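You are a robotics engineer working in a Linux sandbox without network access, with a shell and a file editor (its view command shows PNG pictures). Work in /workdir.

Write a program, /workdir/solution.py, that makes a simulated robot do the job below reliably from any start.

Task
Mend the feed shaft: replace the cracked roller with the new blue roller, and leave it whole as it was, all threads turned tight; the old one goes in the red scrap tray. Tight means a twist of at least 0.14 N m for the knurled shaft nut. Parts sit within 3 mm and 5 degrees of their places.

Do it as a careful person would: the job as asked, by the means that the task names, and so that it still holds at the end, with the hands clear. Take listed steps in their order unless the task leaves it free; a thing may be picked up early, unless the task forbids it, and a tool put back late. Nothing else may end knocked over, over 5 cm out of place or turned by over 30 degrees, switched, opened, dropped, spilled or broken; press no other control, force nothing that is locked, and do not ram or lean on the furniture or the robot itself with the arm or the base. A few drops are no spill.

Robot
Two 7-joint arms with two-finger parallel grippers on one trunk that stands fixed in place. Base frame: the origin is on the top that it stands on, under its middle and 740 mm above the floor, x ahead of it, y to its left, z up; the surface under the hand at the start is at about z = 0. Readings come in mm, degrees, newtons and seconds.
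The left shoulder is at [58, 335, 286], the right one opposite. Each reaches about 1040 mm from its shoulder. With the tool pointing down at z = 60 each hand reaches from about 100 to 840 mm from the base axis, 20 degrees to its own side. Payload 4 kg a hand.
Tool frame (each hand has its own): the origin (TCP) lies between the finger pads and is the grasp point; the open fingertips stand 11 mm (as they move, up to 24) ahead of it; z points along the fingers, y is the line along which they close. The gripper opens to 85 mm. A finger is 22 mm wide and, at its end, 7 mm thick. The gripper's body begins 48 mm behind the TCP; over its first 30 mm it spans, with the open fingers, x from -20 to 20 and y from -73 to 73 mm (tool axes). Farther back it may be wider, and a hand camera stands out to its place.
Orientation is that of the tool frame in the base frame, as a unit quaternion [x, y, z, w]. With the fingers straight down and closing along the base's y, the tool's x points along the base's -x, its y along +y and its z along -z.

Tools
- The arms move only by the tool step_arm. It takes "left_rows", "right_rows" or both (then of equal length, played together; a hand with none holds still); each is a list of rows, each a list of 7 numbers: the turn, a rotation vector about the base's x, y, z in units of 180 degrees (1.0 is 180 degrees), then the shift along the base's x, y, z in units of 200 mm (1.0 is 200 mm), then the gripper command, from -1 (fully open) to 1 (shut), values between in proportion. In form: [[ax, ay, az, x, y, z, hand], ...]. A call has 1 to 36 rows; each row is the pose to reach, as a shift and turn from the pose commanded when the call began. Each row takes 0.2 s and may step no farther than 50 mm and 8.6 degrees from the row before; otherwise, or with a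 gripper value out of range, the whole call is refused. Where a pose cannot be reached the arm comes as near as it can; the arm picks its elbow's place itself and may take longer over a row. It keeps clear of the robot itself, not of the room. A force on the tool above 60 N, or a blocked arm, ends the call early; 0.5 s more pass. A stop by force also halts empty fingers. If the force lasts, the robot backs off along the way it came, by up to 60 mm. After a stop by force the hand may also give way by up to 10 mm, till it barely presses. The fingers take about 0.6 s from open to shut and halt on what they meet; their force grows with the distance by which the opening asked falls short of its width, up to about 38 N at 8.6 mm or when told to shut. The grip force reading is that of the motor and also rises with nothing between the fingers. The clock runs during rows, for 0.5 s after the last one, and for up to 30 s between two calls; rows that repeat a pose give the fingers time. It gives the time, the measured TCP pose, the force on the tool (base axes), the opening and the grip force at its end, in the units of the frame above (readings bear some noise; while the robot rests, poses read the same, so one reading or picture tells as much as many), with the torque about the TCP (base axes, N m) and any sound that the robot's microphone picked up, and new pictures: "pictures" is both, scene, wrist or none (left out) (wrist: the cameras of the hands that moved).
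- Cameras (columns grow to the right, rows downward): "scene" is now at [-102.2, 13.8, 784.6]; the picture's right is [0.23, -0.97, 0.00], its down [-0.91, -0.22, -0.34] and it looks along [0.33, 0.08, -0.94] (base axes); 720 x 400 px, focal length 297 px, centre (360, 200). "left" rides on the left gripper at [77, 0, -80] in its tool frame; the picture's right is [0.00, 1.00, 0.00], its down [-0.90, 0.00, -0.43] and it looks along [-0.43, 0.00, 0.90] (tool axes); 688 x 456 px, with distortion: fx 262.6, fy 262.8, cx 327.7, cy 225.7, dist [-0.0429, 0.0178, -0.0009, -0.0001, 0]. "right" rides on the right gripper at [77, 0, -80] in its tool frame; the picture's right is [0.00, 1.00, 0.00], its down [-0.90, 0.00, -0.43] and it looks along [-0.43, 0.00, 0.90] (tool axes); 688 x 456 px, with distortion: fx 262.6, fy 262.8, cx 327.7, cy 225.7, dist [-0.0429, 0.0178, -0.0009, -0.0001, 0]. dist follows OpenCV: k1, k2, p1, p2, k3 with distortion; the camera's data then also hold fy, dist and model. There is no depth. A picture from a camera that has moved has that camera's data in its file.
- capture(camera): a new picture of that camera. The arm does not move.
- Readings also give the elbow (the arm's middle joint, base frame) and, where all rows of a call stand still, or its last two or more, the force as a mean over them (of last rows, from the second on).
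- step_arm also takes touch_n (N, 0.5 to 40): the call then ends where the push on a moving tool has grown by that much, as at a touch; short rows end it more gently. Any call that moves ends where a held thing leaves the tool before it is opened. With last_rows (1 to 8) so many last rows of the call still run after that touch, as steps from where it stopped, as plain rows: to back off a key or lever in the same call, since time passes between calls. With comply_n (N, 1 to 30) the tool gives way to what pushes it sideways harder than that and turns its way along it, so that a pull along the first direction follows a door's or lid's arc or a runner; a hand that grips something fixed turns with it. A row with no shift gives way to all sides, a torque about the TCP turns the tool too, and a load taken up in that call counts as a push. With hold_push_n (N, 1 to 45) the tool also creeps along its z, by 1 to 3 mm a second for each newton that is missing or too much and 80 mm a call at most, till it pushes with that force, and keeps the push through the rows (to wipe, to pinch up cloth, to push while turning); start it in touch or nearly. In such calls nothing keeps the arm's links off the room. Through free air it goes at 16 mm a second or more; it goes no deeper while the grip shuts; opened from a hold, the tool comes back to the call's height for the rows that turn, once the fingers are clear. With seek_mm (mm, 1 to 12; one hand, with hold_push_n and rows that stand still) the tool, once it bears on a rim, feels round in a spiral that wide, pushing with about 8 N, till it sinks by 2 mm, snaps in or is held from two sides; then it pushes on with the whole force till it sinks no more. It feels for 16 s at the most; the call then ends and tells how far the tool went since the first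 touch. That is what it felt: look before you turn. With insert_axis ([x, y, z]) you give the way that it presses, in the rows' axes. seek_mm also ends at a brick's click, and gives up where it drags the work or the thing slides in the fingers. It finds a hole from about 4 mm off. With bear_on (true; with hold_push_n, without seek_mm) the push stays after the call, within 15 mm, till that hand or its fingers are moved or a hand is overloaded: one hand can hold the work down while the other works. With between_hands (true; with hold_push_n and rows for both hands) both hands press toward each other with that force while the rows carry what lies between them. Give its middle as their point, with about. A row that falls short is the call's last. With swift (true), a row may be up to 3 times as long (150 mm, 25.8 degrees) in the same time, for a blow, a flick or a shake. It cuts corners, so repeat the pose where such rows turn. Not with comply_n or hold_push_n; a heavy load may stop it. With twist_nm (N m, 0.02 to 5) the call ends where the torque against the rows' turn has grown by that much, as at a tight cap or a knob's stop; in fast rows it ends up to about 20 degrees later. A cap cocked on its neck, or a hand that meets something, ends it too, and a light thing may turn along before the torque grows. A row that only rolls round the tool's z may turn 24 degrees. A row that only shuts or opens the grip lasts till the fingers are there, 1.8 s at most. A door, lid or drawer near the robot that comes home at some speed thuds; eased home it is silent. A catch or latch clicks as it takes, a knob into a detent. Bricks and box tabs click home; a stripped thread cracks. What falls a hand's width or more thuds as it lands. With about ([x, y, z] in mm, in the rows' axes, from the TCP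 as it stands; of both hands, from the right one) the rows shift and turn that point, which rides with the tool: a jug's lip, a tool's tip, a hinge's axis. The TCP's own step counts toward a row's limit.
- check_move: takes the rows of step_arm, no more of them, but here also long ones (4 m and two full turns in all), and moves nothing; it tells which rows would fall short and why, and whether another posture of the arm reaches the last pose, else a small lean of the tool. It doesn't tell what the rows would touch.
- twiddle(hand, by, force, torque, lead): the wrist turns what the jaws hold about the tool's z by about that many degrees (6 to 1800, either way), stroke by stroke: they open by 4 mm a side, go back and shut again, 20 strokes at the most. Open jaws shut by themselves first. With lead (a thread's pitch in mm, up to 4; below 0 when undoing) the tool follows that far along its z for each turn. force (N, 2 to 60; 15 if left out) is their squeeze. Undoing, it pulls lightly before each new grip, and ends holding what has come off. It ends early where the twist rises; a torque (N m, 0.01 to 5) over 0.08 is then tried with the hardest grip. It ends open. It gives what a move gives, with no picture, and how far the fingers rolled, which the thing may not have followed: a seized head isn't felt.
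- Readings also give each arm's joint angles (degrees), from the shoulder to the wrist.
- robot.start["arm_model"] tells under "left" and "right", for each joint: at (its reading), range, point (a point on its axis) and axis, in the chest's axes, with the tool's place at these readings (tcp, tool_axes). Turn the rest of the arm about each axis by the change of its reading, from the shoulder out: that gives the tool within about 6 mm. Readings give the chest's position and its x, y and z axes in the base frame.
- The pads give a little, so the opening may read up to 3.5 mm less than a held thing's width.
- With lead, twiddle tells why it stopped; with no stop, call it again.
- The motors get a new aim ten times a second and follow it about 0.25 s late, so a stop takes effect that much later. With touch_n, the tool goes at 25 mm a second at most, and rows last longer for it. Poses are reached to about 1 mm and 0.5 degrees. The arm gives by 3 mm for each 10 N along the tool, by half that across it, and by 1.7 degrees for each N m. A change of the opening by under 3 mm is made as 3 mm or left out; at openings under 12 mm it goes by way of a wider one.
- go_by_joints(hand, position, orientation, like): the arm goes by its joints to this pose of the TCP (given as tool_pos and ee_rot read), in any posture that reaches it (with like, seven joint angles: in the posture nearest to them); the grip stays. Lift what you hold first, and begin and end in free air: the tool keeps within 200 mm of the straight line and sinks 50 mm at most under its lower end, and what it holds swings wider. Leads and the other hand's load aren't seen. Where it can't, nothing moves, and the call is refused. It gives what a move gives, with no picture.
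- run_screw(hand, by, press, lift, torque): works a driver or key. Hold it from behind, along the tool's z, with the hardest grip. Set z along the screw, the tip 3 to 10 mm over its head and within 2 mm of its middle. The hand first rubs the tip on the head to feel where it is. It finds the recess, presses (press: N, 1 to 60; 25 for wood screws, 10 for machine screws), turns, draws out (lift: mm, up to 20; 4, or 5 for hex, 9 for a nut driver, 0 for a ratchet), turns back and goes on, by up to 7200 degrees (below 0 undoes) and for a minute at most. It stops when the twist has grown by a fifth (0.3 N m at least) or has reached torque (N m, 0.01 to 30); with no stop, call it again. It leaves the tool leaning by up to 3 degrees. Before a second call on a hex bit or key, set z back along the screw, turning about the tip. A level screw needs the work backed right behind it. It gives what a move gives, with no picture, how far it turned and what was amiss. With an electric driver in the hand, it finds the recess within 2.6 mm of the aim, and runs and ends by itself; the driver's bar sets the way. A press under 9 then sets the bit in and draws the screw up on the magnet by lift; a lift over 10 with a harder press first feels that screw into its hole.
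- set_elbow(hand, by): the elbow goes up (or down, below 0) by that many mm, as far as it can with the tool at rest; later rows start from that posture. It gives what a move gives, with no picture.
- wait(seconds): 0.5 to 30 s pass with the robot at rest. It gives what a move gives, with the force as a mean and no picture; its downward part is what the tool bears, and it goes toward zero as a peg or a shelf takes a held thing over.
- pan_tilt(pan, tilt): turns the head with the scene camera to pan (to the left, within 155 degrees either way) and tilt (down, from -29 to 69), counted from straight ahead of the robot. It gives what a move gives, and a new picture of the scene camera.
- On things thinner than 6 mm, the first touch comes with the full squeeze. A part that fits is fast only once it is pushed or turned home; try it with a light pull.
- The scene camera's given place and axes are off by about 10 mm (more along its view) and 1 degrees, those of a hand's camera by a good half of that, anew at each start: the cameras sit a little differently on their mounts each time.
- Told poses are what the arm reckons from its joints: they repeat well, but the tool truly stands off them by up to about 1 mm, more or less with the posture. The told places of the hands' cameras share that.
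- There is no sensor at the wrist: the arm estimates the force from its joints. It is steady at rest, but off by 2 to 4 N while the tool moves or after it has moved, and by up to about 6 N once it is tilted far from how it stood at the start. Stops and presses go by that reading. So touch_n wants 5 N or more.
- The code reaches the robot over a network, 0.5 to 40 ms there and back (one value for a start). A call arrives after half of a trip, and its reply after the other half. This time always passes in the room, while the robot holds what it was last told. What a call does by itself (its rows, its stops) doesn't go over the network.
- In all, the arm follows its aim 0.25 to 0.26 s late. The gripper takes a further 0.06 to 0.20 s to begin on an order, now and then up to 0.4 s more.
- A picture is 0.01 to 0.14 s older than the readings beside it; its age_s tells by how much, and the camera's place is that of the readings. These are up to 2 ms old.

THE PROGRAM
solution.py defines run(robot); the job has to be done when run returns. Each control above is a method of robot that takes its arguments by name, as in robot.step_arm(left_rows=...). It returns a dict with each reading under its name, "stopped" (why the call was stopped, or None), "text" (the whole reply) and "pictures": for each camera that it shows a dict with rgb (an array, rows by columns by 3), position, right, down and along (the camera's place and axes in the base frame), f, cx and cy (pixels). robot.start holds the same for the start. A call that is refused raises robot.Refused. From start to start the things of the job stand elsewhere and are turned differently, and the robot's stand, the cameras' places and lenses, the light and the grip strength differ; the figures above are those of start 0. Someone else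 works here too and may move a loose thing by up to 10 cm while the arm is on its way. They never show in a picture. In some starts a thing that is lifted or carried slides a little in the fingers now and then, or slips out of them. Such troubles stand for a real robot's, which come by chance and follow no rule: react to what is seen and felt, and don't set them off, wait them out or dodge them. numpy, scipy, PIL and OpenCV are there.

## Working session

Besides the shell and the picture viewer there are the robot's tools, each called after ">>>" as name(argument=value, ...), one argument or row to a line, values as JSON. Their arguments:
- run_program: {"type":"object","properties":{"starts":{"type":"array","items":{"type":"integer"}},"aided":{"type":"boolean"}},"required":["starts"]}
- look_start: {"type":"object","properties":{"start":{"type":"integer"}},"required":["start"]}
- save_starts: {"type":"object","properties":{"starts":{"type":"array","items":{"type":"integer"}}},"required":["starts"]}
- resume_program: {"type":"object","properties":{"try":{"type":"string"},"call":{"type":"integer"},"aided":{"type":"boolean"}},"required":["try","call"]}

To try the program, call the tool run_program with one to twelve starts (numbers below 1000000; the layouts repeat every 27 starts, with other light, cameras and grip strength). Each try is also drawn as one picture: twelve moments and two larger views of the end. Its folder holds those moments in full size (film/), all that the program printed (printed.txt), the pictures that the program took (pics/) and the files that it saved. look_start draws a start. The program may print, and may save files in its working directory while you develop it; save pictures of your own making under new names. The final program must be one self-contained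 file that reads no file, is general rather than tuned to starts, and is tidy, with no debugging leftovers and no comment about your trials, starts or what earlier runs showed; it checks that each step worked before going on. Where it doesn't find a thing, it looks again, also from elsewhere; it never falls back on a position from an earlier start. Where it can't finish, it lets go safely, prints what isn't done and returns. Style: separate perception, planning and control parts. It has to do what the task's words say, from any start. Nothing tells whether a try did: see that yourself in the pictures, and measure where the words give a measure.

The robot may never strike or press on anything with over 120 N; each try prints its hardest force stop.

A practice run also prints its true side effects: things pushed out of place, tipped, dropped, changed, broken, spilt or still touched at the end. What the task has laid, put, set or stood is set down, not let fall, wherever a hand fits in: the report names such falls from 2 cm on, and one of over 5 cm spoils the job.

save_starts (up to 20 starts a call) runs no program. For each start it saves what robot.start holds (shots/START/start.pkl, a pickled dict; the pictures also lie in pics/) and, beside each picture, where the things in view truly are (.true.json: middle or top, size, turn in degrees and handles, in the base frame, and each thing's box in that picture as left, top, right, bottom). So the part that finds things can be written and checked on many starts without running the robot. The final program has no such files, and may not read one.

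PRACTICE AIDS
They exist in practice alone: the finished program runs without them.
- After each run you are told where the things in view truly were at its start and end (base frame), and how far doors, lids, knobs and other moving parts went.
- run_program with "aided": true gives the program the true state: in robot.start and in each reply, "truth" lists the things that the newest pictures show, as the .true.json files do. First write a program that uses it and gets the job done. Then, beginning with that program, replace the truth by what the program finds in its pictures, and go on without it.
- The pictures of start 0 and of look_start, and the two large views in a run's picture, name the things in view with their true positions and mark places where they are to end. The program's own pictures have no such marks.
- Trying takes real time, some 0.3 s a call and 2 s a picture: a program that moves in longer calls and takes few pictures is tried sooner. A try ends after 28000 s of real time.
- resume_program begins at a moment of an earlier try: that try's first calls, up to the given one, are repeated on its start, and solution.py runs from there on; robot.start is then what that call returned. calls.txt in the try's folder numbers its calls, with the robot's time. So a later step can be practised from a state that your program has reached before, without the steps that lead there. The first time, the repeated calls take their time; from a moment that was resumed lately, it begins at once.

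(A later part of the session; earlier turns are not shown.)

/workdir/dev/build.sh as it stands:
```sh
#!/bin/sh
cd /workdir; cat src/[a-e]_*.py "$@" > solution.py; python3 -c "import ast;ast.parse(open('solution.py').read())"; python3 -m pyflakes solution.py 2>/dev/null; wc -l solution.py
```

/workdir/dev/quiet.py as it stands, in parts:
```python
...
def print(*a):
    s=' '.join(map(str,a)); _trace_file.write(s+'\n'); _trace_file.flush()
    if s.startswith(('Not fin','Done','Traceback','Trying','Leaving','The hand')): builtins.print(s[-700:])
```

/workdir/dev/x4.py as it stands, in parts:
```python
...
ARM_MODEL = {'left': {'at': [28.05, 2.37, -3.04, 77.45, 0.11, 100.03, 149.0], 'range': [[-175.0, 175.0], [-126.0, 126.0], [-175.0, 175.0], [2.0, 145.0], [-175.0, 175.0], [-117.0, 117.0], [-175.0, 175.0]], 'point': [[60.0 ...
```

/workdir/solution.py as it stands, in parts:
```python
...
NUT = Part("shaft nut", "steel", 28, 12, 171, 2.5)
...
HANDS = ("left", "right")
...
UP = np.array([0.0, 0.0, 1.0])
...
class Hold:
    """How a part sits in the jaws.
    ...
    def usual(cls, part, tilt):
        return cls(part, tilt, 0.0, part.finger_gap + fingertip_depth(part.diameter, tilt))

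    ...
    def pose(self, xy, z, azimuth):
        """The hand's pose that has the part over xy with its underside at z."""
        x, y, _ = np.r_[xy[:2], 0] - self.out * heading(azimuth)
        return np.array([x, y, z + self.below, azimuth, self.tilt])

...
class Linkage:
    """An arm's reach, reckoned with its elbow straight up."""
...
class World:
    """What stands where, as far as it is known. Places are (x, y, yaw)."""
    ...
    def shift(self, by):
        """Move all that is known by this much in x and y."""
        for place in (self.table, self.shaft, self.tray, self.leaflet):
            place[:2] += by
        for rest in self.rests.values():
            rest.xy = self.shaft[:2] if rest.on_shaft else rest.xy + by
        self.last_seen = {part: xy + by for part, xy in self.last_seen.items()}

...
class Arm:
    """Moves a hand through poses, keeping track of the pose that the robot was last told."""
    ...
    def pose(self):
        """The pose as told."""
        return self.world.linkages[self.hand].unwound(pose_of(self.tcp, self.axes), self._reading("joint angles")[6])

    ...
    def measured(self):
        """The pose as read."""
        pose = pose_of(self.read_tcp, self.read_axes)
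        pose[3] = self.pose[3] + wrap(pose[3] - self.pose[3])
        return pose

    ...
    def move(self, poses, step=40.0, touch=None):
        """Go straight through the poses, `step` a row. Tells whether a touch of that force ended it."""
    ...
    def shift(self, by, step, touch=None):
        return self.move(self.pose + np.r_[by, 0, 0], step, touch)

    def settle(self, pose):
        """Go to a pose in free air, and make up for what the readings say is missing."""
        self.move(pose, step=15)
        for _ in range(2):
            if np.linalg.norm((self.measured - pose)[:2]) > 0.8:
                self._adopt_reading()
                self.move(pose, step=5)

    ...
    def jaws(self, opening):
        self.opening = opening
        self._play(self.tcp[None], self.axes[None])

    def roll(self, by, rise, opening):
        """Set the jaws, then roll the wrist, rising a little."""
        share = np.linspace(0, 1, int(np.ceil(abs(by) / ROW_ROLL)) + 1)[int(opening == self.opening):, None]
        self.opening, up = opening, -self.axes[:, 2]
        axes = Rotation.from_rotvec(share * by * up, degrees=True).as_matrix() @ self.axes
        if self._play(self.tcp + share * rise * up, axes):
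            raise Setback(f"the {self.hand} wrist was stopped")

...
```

View /workdir/runs/025_start310/film.png

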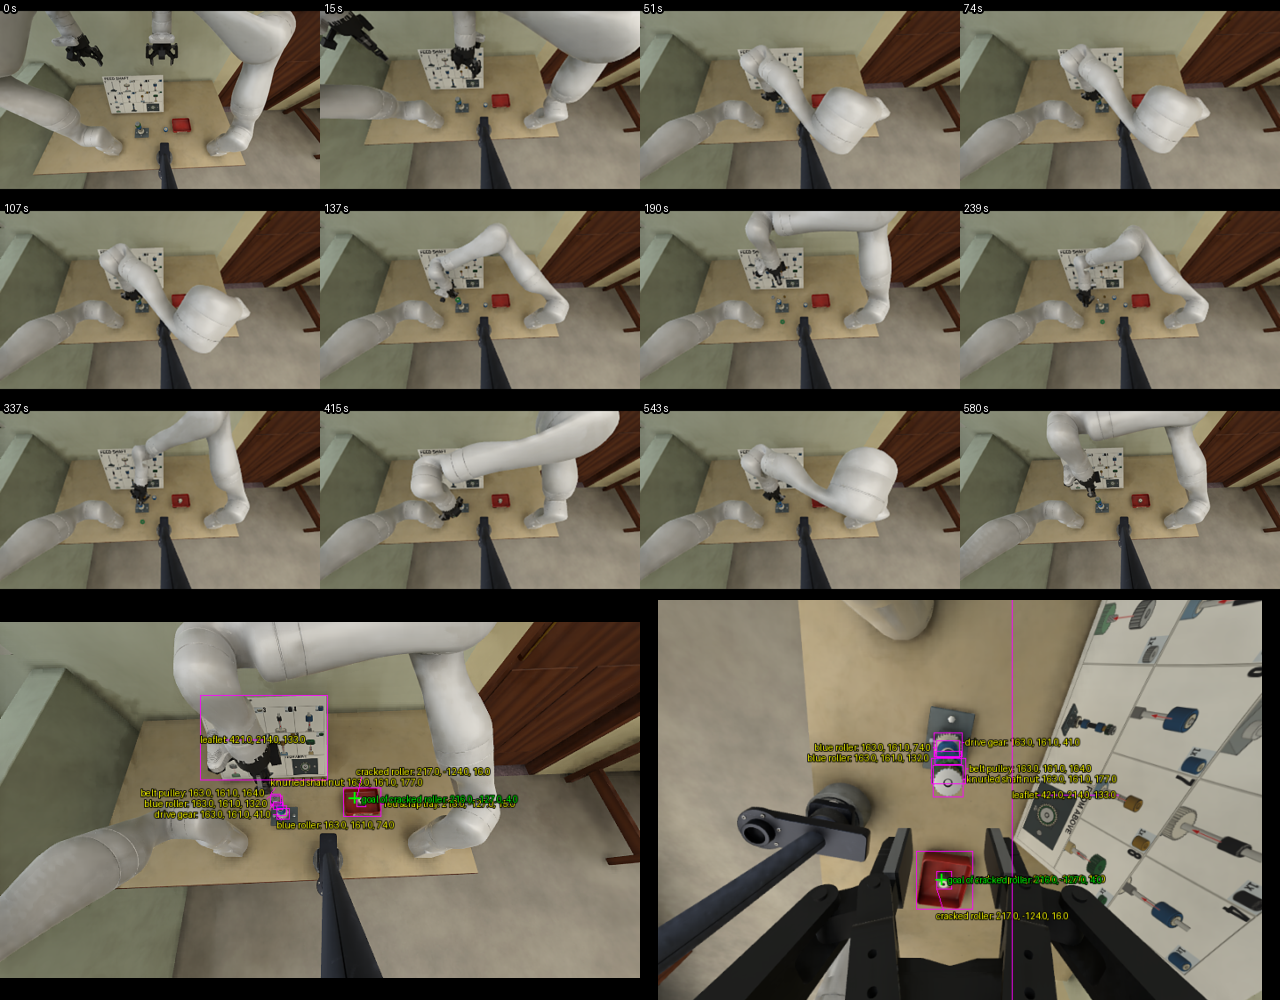

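>>> run_program(
  starts=[312,313,314,315,316,317,318,319,320,321,322,323],
)

```text
start 312: the program ran to its end; ended at 618 s after 412 calls; force stops 0; side effects: none; picture: runs/026_start312/film.png
truly, at the start (base frame, mm): drive gear middle [194.0, 208.0, 41.0], turned -97.0 degrees; short spacer middle [194.0, 208.0, 54.0], turned -97.0 degrees; blue roller middle [91.0, -21.0, 12.0], turned -95.0 degrees; long spacer middle [194.0, 208.0, 103.0], turned -97.0 degrees; blue roller middle [194.0, 208.0, 132.0], turned -97.0 degrees; belt pulley middle [194.0, 208.0, 164.0], turned -97.0 degrees; knurled shaft nut middle [194.0, 208.0, 177.0], turned -97.0 degrees; cracked roller middle [194.0, 208.0, 74.0], turned -97.0 degrees; feed scrap top [200.0, -85.0, 4.0], turned -97.0 degrees; leaflet middle [491.0, 200.0, 133.0], turned -97.0 degrees
truly, at the end (base frame, mm): drive gear middle [194.0, 208.0, 41.0], turned -101.0 degrees; short spacer middle [194.0, 208.0, 54.0], turned -101.0 degrees; blue roller middle [194.0, 208.0, 74.0], turned -132.0 degrees; long spacer middle [194.0, 208.0, 103.0], turned -123.0 degrees; blue roller middle [194.0, 208.0, 132.0], turned -86.0 degrees; belt pulley middle [194.0, 207.0, 164.0], turned -95.0 degrees; knurled shaft nut middle [194.0, 208.0, 177.0], turned -3.0 degrees; cracked roller middle [200.0, -79.0, 16.0], turned -107.0 degrees; feed scrap top [200.0, -85.0, 4.0], turned -97.0 degrees; leaflet middle [491.0, 200.0, 133.0], turned -97.0 degrees; red scrap tray middle [200.0, -85.0, 15.0], turned -97.0 degrees
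Trying again: the new roller is not where it was.
Trying again: the belt pulley has slid in the fingers.
Done: the new roller is on the shaft, the nut is tight, and the cracked roller is in the tray.

start 313: the program ran to its end; ended at 627 s after 414 calls; force stops 0; side effects: none; picture: runs/026_start313/film.png
truly, at the start (base frame, mm): drive gear middle [77.0, 162.0, 41.0], turned -85.0 degrees; blue roller middle [81.0, 42.0, 12.0], turned -105.0 degrees; blue roller middle [77.0, 162.0, 132.0], turned -85.0 degrees; belt pulley middle [77.0, 162.0, 164.0], turned -85.0 degrees; knurled shaft nut middle [77.0, 162.0, 177.0], turned -85.0 degrees; cracked roller middle [77.0, 162.0, 74.0], turned -85.0 degrees; feed scrap top [142.0, -123.0, 4.0], turned -85.0 degrees; leaflet middle [256.0, 315.0, 133.0], turned -81.0 degrees; red scrap tray middle [142.0, -123.0, 15.0], turned -85.0 degrees
truly, at the end (base frame, mm): drive gear middle [77.0, 162.0, 41.0], turned -85.0 degrees; blue roller middle [77.0, 162.0, 74.0], turned -164.0 degrees; blue roller middle [78.0, 162.0, 132.0], turned -22.0 degrees; belt pulley middle [77.0, 162.0, 164.0], turned -85.0 degrees; knurled shaft nut middle [77.0, 162.0, 177.0], turned -132.0 degrees; cracked roller middle [144.0, -122.0, 16.0], turned -66.0 degrees; feed scrap top [142.0, -123.0, 4.0], turned -85.0 degrees; leaflet middle [256.0, 315.0, 133.0], turned -81.0 degrees; red scrap tray middle [142.0, -123.0, 15.0], turned -85.0 degrees
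Trying again: the shaft nut is not where it was.
Trying again: there is no free way for the right arm.
Done: the new roller is on the shaft, the nut is tight, and the cracked roller is in the tray.

start 314: the program ran to its end; ended at 559 s after 365 calls; force stops 0; side effects: none; picture: runs/026_start314/film.png
truly, at the start (base frame, mm): drive gear middle [116.0, 100.0, 41.0], turned -90.0 degrees; blue roller middle [218.0, 83.0, 12.0], turned 21.0 degrees; long spacer middle [116.0, 100.0, 103.0], turned -90.0 degrees; blue roller middle [116.0, 100.0, 132.0], turned -90.0 degrees; belt pulley middle [116.0, 100.0, 164.0], turned -90.0 degrees; knurled shaft nut middle [116.0, 100.0, 177.0], turned -90.0 degrees; cracked roller middle [116.0, 100.0, 74.0], turned -90.0 degrees; feed scrap top [151.0, -39.0, 4.0], turned -76.0 degrees; leaflet middle [369.0, 185.0, 133.0], turned -89.0 degrees; red scrap tray middle [151.0, -39.0, 15.0], turned -76.0 degrees
truly, at the end (base frame, mm): drive gear middle [116.0, 100.0, 41.0], turned -90.0 degrees; blue roller middle [116.0, 100.0, 74.0], turned 62.0 degrees; long spacer middle [116.0, 100.0, 103.0], turned 149.0 degrees; blue roller middle [116.0, 100.0, 132.0], turned -110.0 degrees; belt pulley middle [116.0, 100.0, 164.0], turned -65.0 degrees; knurled shaft nut middle [116.0, 100.0, 177.0], turned -14.0 degrees; cracked roller middle [154.0, -37.0, 16.0], turned -90.0 degrees; feed scrap top [151.0, -39.0, 4.0], turned -76.0 degrees; red scrap tray middle [151.0, -39.0, 15.0], turned -76.0 degrees; leaflet middle [369.0, 185.0, 133.0], turned -89.0 degrees
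Done: the new roller is on the shaft, the nut is tight, and the cracked roller is in the tray.

start 315: the program ran to its end; ended at 611 s after 415 calls; force stops 0; side effects: none; picture: runs/026_start315/film.png
truly, at the start (base frame, mm): drive gear middle [173.0, -267.0, 41.0], turned -46.0 degrees; short spacer middle [173.0, -267.0, 54.0], turned -46.0 degrees; blue roller middle [211.0, -526.0, 12.0], turned 150.0 degrees; long spacer middle [173.0, -267.0, 103.0], turned -46.0 degrees; blue roller middle [173.0, -267.0, 132.0], turned -46.0 degrees; brass bush middle [173.0, -267.0, 151.0], turned -46.0 degrees; belt pulley middle [173.0, -267.0, 164.0], turned -46.0 degrees; knurled shaft nut middle [173.0, -267.0, 177.0], turned -46.0 degrees; cracked roller middle [173.0, -267.0, 74.0], turned -46.0 degrees; feed scrap top [286.0, -350.0, 4.0], turned -48.0 degrees; leaflet middle [359.0, -18.0, 133.0], turned -31.0 degrees; red scrap tray middle [286.0, -350.0, 15.0], turned -48.0 degrees
truly, at the end (base frame, mm): drive gear middle [174.0, -267.0, 41.0], turned -43.0 degrees; blue roller middle [174.0, -267.0, 74.0], turned 100.0 degrees; long spacer middle [174.0, -267.0, 103.0], turned -72.0 degrees; blue roller middle [173.0, -267.0, 132.0], turned -120.0 degrees; belt pulley middle [173.0, -267.0, 164.0], turned -45.0 degrees; knurled shaft nut middle [173.0, -267.0, 177.0], turned -54.0 degrees; cracked roller middle [288.0, -351.0, 16.0], turned -32.0 degrees; feed scrap top [286.0, -351.0, 4.0], turned -48.0 degrees; red scrap tray middle [286.0, -351.0, 15.0], turned -48.0 degrees; leaflet middle [359.0, -18.0, 133.0], turned -31.0 degrees
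Trying again: the upper roller has slipped from the fingers.
Done: the new roller is on the shaft, the nut is tight, and the cracked roller is in the tray.

start 316: the program ran to its end; ended at 553 s after 361 calls; force stops 0; side effects: none; picture: runs/026_start316/film.png
truly, at the start (base frame, mm): drive gear middle [116.0, -133.0, 41.0], turned -48.0 degrees; blue roller middle [151.0, -244.0, 12.0], turned -21.0 degrees; long spacer middle [116.0, -133.0, 103.0], turned -48.0 degrees; blue roller middle [116.0, -133.0, 132.0], turned -48.0 degrees; belt pulley middle [116.0, -133.0, 164.0], turned -48.0 degrees; knurled shaft nut middle [116.0, -133.0, 177.0], turned -48.0 degrees; cracked roller middle [116.0, -133.0, 74.0], turned -48.0 degrees; feed scrap top [247.0, -374.0, 4.0], turned -63.0 degrees; leaflet middle [353.0, -50.0, 133.0], turned -55.0 degrees
truly, at the end (base frame, mm): drive gear middle [116.0, -133.0, 41.0], turned -49.0 degrees; blue roller middle [116.0, -133.0, 74.0], turned -59.0 degrees; long spacer middle [115.0, -133.0, 103.0], turned -47.0 degrees; blue roller middle [116.0, -133.0, 132.0], turned -48.0 degrees; belt pulley middle [115.0, -133.0, 164.0], turned -99.0 degrees; knurled shaft nut middle [116.0, -133.0, 177.0], turned 35.0 degrees; cracked roller middle [250.0, -373.0, 16.0], turned -29.0 degrees; feed scrap top [247.0, -375.0, 4.0], turned -63.0 degrees; leaflet middle [353.0, -50.0, 133.0], turned -55.0 degrees; red scrap tray middle [247.0, -375.0, 15.0], turned -63.0 degrees
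Trying again: the new roller is not where it was.
Done: the new roller is on the shaft, the nut is tight, and the cracked roller is in the tray.

start 317: the program ran to its end; ended at 595 s after 386 calls; force stops 0; side effects: none; picture: runs/026_start317/film.png
truly, at the start (base frame, mm): drive gear middle [155.0, -9.0, 41.0], turned -92.0 degrees; blue roller middle [146.0, 98.0, 12.0], turned -141.0 degrees; long spacer middle [155.0, -9.0, 103.0], turned -92.0 degrees; blue roller middle [155.0, -9.0, 132.0], turned -92.0 degrees; belt pulley middle [155.0, -9.0, 164.0], turned -92.0 degrees; knurled shaft nut middle [155.0, -9.0, 177.0], turned -92.0 degrees; cracked roller middle [155.0, -9.0, 74.0], turned -92.0 degrees; feed scrap top [187.0, -141.0, 4.0], turned -118.0 degrees; leaflet middle [451.0, 61.0, 133.0], turned -86.0 degrees; red scrap tray middle [187.0, -141.0, 15.0], turned -118.0 degrees
truly, at the end (base frame, mm): drive gear middle [155.0, -9.0, 41.0], turned -94.0 degrees; blue roller middle [155.0, -9.0, 74.0], turned -141.0 degrees; long spacer middle [155.0, -9.0, 103.0], turned -95.0 degrees; blue roller middle [155.0, -9.0, 132.0], turned -144.0 degrees; belt pulley middle [155.0, -9.0, 164.0], turned -98.0 degrees; knurled shaft nut middle [155.0, -9.0, 177.0], turned -45.0 degrees; cracked roller middle [186.0, -141.0, 16.0], turned -94.0 degrees; feed scrap top [187.0, -141.0, 4.0], turned -118.0 degrees; red scrap tray middle [187.0, -141.0, 15.0], turned -118.0 degrees; leaflet middle [451.0, 61.0, 133.0], turned -86.0 degrees
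Done: the new roller is on the shaft, the nut is tight, and the cracked roller is in the tray.

start 318: the program ran to its end; ended at 589 s after 367 calls; force stops 0; side effects: none; picture: runs/026_start318/film.png
truly, at the start (base frame, mm): drive gear middle [163.0, 216.0, 41.0], turned -90.0 degrees; blue roller middle [216.0, 86.0, 12.0], turned -108.0 degrees; long spacer middle [163.0, 216.0, 103.0], turned -90.0 degrees; blue roller middle [163.0, 216.0, 132.0], turned -90.0 degrees; belt pulley middle [163.0, 216.0, 164.0], turned -90.0 degrees; knurled shaft nut middle [163.0, 216.0, 177.0], turned -90.0 degrees; cracked roller middle [163.0, 216.0, 74.0], turned -90.0 degrees; feed scrap top [202.0, -75.0, 4.0], turned -90.0 degrees; leaflet middle [413.0, 165.0, 133.0], turned -103.0 degrees; red scrap tray middle [202.0, -75.0, 15.0], turned -90.0 degrees
truly, at the end (base frame, mm): drive gear middle [163.0, 215.0, 41.0], turned -90.0 degrees; blue roller middle [163.0, 216.0, 74.0], turned 104.0 degrees; long spacer middle [163.0, 216.0, 103.0], turned -121.0 degrees; blue roller middle [163.0, 216.0, 132.0], turned -80.0 degrees; belt pulley middle [164.0, 215.0, 164.0], turned -91.0 degrees; knurled shaft nut middle [163.0, 216.0, 177.0], turned -53.0 degrees; cracked roller middle [203.0, -70.0, 16.0], turned -91.0 degrees; feed scrap top [201.0, -75.0, 4.0], turned -90.0 degrees; leaflet middle [413.0, 165.0, 133.0], turned -103.0 degrees; red scrap tray middle [201.0, -75.0, 15.0], turned -90.0 degrees
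Done: the new roller is on the shaft, the nut is tight, and the cracked roller is in the tray.

start 319: the program ran to its end; ended at 657 s after 420 calls; force stops 0; side effects: none; picture: runs/026_start319/film.png
truly, at the start (base frame, mm): drive gear middle [160.0, 100.0, 41.0], turned -90.0 degrees; short spacer middle [160.0, 100.0, 54.0], turned -90.0 degrees; blue roller middle [243.0, 54.0, 12.0], turned -89.0 degrees; long spacer middle [160.0, 100.0, 103.0], turned -90.0 degrees; blue roller middle [160.0, 100.0, 132.0], turned -90.0 degrees; belt pulley middle [160.0, 100.0, 164.0], turned -90.0 degrees; knurled shaft nut middle [160.0, 100.0, 177.0], turned -90.0 degrees; cracked roller middle [160.0, 100.0, 74.0], turned -90.0 degrees; feed scrap top [201.0, -190.0, 4.0], turned -90.0 degrees; leaflet middle [384.0, 120.0, 133.0], turned -87.0 degrees; red scrap tray middle [201.0, -190.0, 15.0], turned -90.0 degrees
truly, at the end (base frame, mm): drive gear middle [160.0, 100.0, 41.0], turned -89.0 degrees; blue roller middle [161.0, 100.0, 74.0], turned -89.0 degrees; long spacer middle [161.0, 100.0, 103.0], turned -84.0 degrees; blue roller middle [161.0, 100.0, 132.0], turned -89.0 degrees; belt pulley middle [161.0, 100.0, 164.0], turned -97.0 degrees; knurled shaft nut middle [160.0, 100.0, 177.0], turned -16.0 degrees; cracked roller middle [202.0, -191.0, 16.0], turned -70.0 degrees; feed scrap top [201.0, -191.0, 4.0], turned -90.0 degrees; leaflet middle [384.0, 120.0, 133.0], turned -87.0 degrees; red scrap tray middle [201.0, -191.0, 15.0], turned -90.0 degrees
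Trying again: the shaft nut has slid in the fingers.
Done: the new roller is on the shaft, the nut is tight, and the cracked roller is in the tray.

start 320: the program ran to its end; ended at 577 s after 368 calls; force stops 0; side effects: none; picture: runs/026_start320/film.png
truly, at the start (base frame, mm): drive gear middle [129.0, 173.0, 41.0], turned -95.0 degrees; blue roller middle [239.0, 171.0, 12.0], turned 94.0 degrees; blue roller middle [129.0, 173.0, 132.0], turned -95.0 degrees; belt pulley middle [129.0, 173.0, 164.0], turned -95.0 degrees; knurled shaft nut middle [129.0, 173.0, 177.0], turned -95.0 degrees; cracked roller middle [129.0, 173.0, 74.0], turned -95.0 degrees; feed scrap top [121.0, -11.0, 4.0], turned 74.0 degrees; leaflet middle [467.0, 62.0, 133.0], turned -100.0 degrees; red scrap tray middle [121.0, -11.0, 15.0], turned 74.0 degrees
truly, at the end (base frame, mm): drive gear middle [129.0, 173.0, 41.0], turned -99.0 degrees; blue roller middle [129.0, 173.0, 74.0], turned 94.0 degrees; blue roller middle [129.0, 173.0, 132.0], turned -106.0 degrees; belt pulley middle [129.0, 173.0, 164.0], turned -114.0 degrees; knurled shaft nut middle [129.0, 173.0, 177.0], turned -25.0 degrees; cracked roller middle [122.0, -9.0, 16.0], turned -99.0 degrees; feed scrap top [121.0, -11.0, 4.0], turned 74.0 degrees; red scrap tray middle [121.0, -11.0, 15.0], turned 74.0 degrees; leaflet middle [467.0, 62.0, 133.0], turned -100.0 degrees
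Done: the new roller is on the shaft, the nut is tight, and the cracked roller is in the tray.

start 321: the program ran to its end; ended at 579 s after 387 calls; force stops 0; side effects: none; picture: runs/026_start321/film.png
truly, at the start (base frame, mm): drive gear middle [121.0, 96.0, 41.0], turned -94.0 degrees; blue roller middle [222.0, 114.0, 12.0], turned -165.0 degrees; blue roller middle [121.0, 96.0, 132.0], turned -94.0 degrees; belt pulley middle [121.0, 96.0, 164.0], turned -94.0 degrees; knurled shaft nut middle [121.0, 96.0, 177.0], turned -94.0 degrees; cracked roller middle [121.0, 96.0, 74.0], turned -94.0 degrees; feed scrap top [122.0, -85.0, 4.0], turned 79.0 degrees; leaflet middle [423.0, 5.0, 133.0], turned -110.0 degrees; red scrap tray middle [122.0, -85.0, 15.0], turned 79.0 degrees
truly, at the end (base frame, mm): drive gear middle [121.0, 96.0, 41.0], turned -95.0 degrees; blue roller middle [121.0, 96.0, 74.0], turned -166.0 degrees; blue roller middle [121.0, 96.0, 132.0], turned -95.0 degrees; belt pulley middle [121.0, 96.0, 164.0], turned -95.0 degrees; knurled shaft nut middle [121.0, 96.0, 177.0], turned -11.0 degrees; cracked roller middle [124.0, -82.0, 16.0], turned -94.0 degrees; feed scrap top [122.0, -85.0, 4.0], turned 79.0 degrees; red scrap tray middle [122.0, -85.0, 15.0], turned 79.0 degrees; leaflet middle [423.0, 5.0, 133.0], turned -110.0 degrees
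Done: the new roller is on the shaft, the nut is tight, and the cracked roller is in the tray.

start 322: the program ran to its end; ended at 580 s after 375 calls; force stops 0; side effects: none; picture: runs/026_start322/film.png
truly, at the start (base frame, mm): drive gear middle [173.0, 168.0, 41.0], turned -91.0 degrees; blue roller middle [101.0, 245.0, 12.0], turned -20.0 degrees; long spacer middle [173.0, 168.0, 103.0], turned -91.0 degrees; blue roller middle [173.0, 168.0, 132.0], turned -91.0 degrees; belt pulley middle [173.0, 168.0, 164.0], turned -91.0 degrees; knurled shaft nut middle [173.0, 168.0, 177.0], turned -91.0 degrees; cracked roller middle [173.0, 168.0, 74.0], turned -91.0 degrees; feed scrap top [207.0, -123.0, 4.0], turned -91.0 degrees; leaflet middle [354.0, 254.0, 133.0], turned -84.0 degrees; red scrap tray middle [207.0, -123.0, 15.0], turned -91.0 degrees
truly, at the end (base frame, mm): drive gear middle [173.0, 168.0, 41.0], turned -91.0 degrees; blue roller middle [173.0, 168.0, 74.0], turned -49.0 degrees; long spacer middle [173.0, 168.0, 103.0], turned -90.0 degrees; blue roller middle [173.0, 168.0, 132.0], turned -91.0 degrees; belt pulley middle [173.0, 168.0, 164.0], turned -90.0 degrees; knurled shaft nut middle [173.0, 168.0, 177.0], turned -94.0 degrees; cracked roller middle [209.0, -121.0, 16.0], turned -61.0 degrees; feed scrap top [207.0, -123.0, 4.0], turned -91.0 degrees; leaflet middle [354.0, 254.0, 133.0], turned -84.0 degrees; red scrap tray middle [207.0, -123.0, 15.0], turned -91.0 degrees
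Done: the new roller is on the shaft, the nut is tight, and the cracked roller is in the tray.

start 323: the program ran to its end; ended at 608 s after 395 calls; force stops 0; side effects: none; picture: runs/026_start323/film.png
truly, at the start (base frame, mm): drive gear middle [145.0, 72.0, 41.0], turned -85.0 degrees; short spacer middle [145.0, 72.0, 54.0], turned -85.0 degrees; blue roller middle [116.0, -127.0, 12.0], turned -135.0 degrees; long spacer middle [145.0, 72.0, 103.0], turned -85.0 degrees; blue roller middle [145.0, 72.0, 132.0], turned -85.0 degrees; brass bush middle [145.0, 72.0, 151.0], turned -85.0 degrees; belt pulley middle [145.0, 72.0, 164.0], turned -85.0 degrees; knurled shaft nut middle [145.0, 72.0, 177.0], turned -85.0 degrees; cracked roller middle [145.0, 72.0, 74.0], turned -85.0 degrees; feed scrap top [212.0, -213.0, 4.0], turned -85.0 degrees; leaflet middle [407.0, 192.0, 133.0], turned -66.0 degrees; red scrap tray middle [212.0, -213.0, 15.0], turned -85.0 degrees
truly, at the end (base frame, mm): drive gear middle [145.0, 72.0, 41.0], turned -84.0 degrees; blue roller middle [145.0, 72.0, 74.0], turned -135.0 degrees; long spacer middle [145.0, 72.0, 103.0], turned -117.0 degrees; blue roller middle [145.0, 72.0, 132.0], turned -85.0 degrees; belt pulley middle [145.0, 72.0, 164.0], turned -65.0 degrees; knurled shaft nut middle [145.0, 72.0, 177.0], turned -9.0 degrees; cracked roller middle [210.0, -212.0, 16.0], turned -74.0 degrees; feed scrap top [212.0, -213.0, 4.0], turned -85.0 degrees; leaflet middle [407.0, 192.0, 133.0], turned -66.0 degrees; red scrap tray middle [212.0, -213.0, 15.0], turned -85.0 degrees
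Trying again: the belt pulley has slipped from the fingers.
Done: the new roller is on the shaft, the nut is tight, and the cracked roller is in the tray.
```

```bash
cd /workdir; cp solution.py /tmp/solution_026.py; rm -rf /tmp/src_026; cp -r src /tmp/src_026; cat > dev/x6.py <<'EOF'

def run(robot):
    np.set_printoptions(suppress=True,precision=2,linewidth=200)
    st=dict(robot.start); st['pictures']={h:robot.capture(camera=h)['pictures'][h] for h in HANDS}
    if 'arm_model' not in st: st['arm_model']=ARM_MODEL
    class R:
        start=st; Refused=robot.Refused
        def __getattr__(s,n): return getattr(robot,n)
    w=World({h:Linkage(st,h) for h in HANDS}); arm=min((Arm(R(),h,w) for h in HANDS),key=lambda a:abs(a.pose[2]-279)+abs(a.width-42)); arm.opening=42
    p=arm.pose; p[:2]=XY; p[2]=Hold.usual(NUT,0).pose(p[:2],171,0)[2]; p[4]=0; p[3]-=20
    arm.move(p+[0,0,30,0,0],step=15); arm.settle(p); print(arm.hand,arm.measured,'open',arm.twist); z=arm.twist
    arm.jaws(0); print('shut',arm.width,arm.twist)
    for by,n in ((-1.5,9),(1.5,36),(-1.5,36)):
        out=[]
        for k in range(n):
            arm.roll(by,0,0); out.append(f'{arm.measured[3]-p[3]:.0f}:{arm.twist-z:.2f}'+(arm._reply.get('heard') and ' HEARD' or ''))
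            if arm.twist-z>0.35 and by<0: break
        print(by,' '.join(out))
        t=arm.twist; arm.jaws(42); print('release',t-arm.twist); z=arm.twist; arm.jaws(0)
    arm.jaws(42); arm.shift(60*UP,20)
XY=(173,168)
EOF
tail -1 dev/x4.py >> dev/x6.py; dev/build.sh dev/x6.py
```

```text
2012 solution.py
```

>>> resume_program(
  try="026_start322",
  call=375,
  aided=true,
)

```text
start 322: the program ran to its end; ended at 652 s after 92 calls; force stops 0; side effects: none; picture: runs/027_start322/film.png
truly, at the start (base frame, mm): drive gear middle [173.0, 168.0, 41.0], turned -91.0 degrees; blue roller middle [101.0, 245.0, 12.0], turned -20.0 degrees; long spacer middle [173.0, 168.0, 103.0], turned -91.0 degrees; blue roller middle [173.0, 168.0, 132.0], turned -91.0 degrees; belt pulley middle [173.0, 168.0, 164.0], turned -91.0 degrees; knurled shaft nut middle [173.0, 168.0, 177.0], turned -91.0 degrees; cracked roller middle [173.0, 168.0, 74.0], turned -91.0 degrees; feed scrap top [207.0, -123.0, 4.0], turned -91.0 degrees; leaflet middle [354.0, 254.0, 133.0], turned -84.0 degrees; red scrap tray middle [207.0, -123.0, 15.0], turned -91.0 degrees
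truly, at the end (base frame, mm): drive gear middle [173.0, 168.0, 41.0], turned -91.0 degrees; blue roller middle [173.0, 168.0, 74.0], turned -49.0 degrees; long spacer middle [173.0, 168.0, 103.0], turned -90.0 degrees; blue roller middle [173.0, 168.0, 132.0], turned -91.0 degrees; belt pulley middle [173.0, 168.0, 164.0], turned -90.0 degrees; knurled shaft nut middle [173.0, 168.0, 177.0], turned -94.0 degrees; cracked roller middle [209.0, -121.0, 16.0], turned -61.0 degrees; feed scrap top [207.0, -123.0, 4.0], turned -91.0 degrees; leaflet middle [354.0, 254.0, 133.0], turned -84.0 degrees; red scrap tray middle [207.0, -123.0, 15.0], turned -91.0 degrees
right [173.14 168.39 180.8  110.36   0.41] open 0.03
shut 27.8 0.05
-1.5 -1:0.15 -2:0.14 -4:0.08 -5:0.18 -7:0.23 -8:0.23 -10:0.36
release 0.33
1.5 -9:-0.23 -8:-0.18 -6:-0.20 -5:-0.20 -3:-0.12 -2:-0.15 -0:-0.13 1:-0.11 3:-0.12 4:-0.10 6:-0.09 8:-0.05 9:-0.03 11:-0.07 12:0.07 13:0.05 15:-0.10 17:-0.04 18:-0.11 20:-0.09 21:-0.04 23:0.03 24:-0.02 26:0.06 27:0.01 29:0.00 30:-0.05 32:0.02 33:-0.04 35:-0.02 36:-0.05 38:-0.02 39:0.00 41:0.01 42:0.01 44:-0.06
release -0.1
-1.5 42:0.02 41:0.00 39:-0.07 38:-0.09 36:-0.11 35:-0.01 33:-0.03 32:-0.10 30:-0.03 29:-0.03 27:-0.05 26:0.04 25:0.05 23:0.01 21:-0.05 20:-0.08 18:-0.11 17:-0.03 16:-0.01 14:0.01 12:0.09 11:0.10 10:0.07 8:0.11 7:0.11 5:0.18 4:0.26 2:0.20 1:0.19 -1:0.17 -2:0.14 -4:0.12 -5:0.21 -7:0.17 -8:0.23 -10:0.30
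release 0.35000000000000003
```

```bash
cd /workdir; dev/build.sh; cmp solution.py /tmp/solution_026.py && echo same
```

```text
1990 solution.py
same
```

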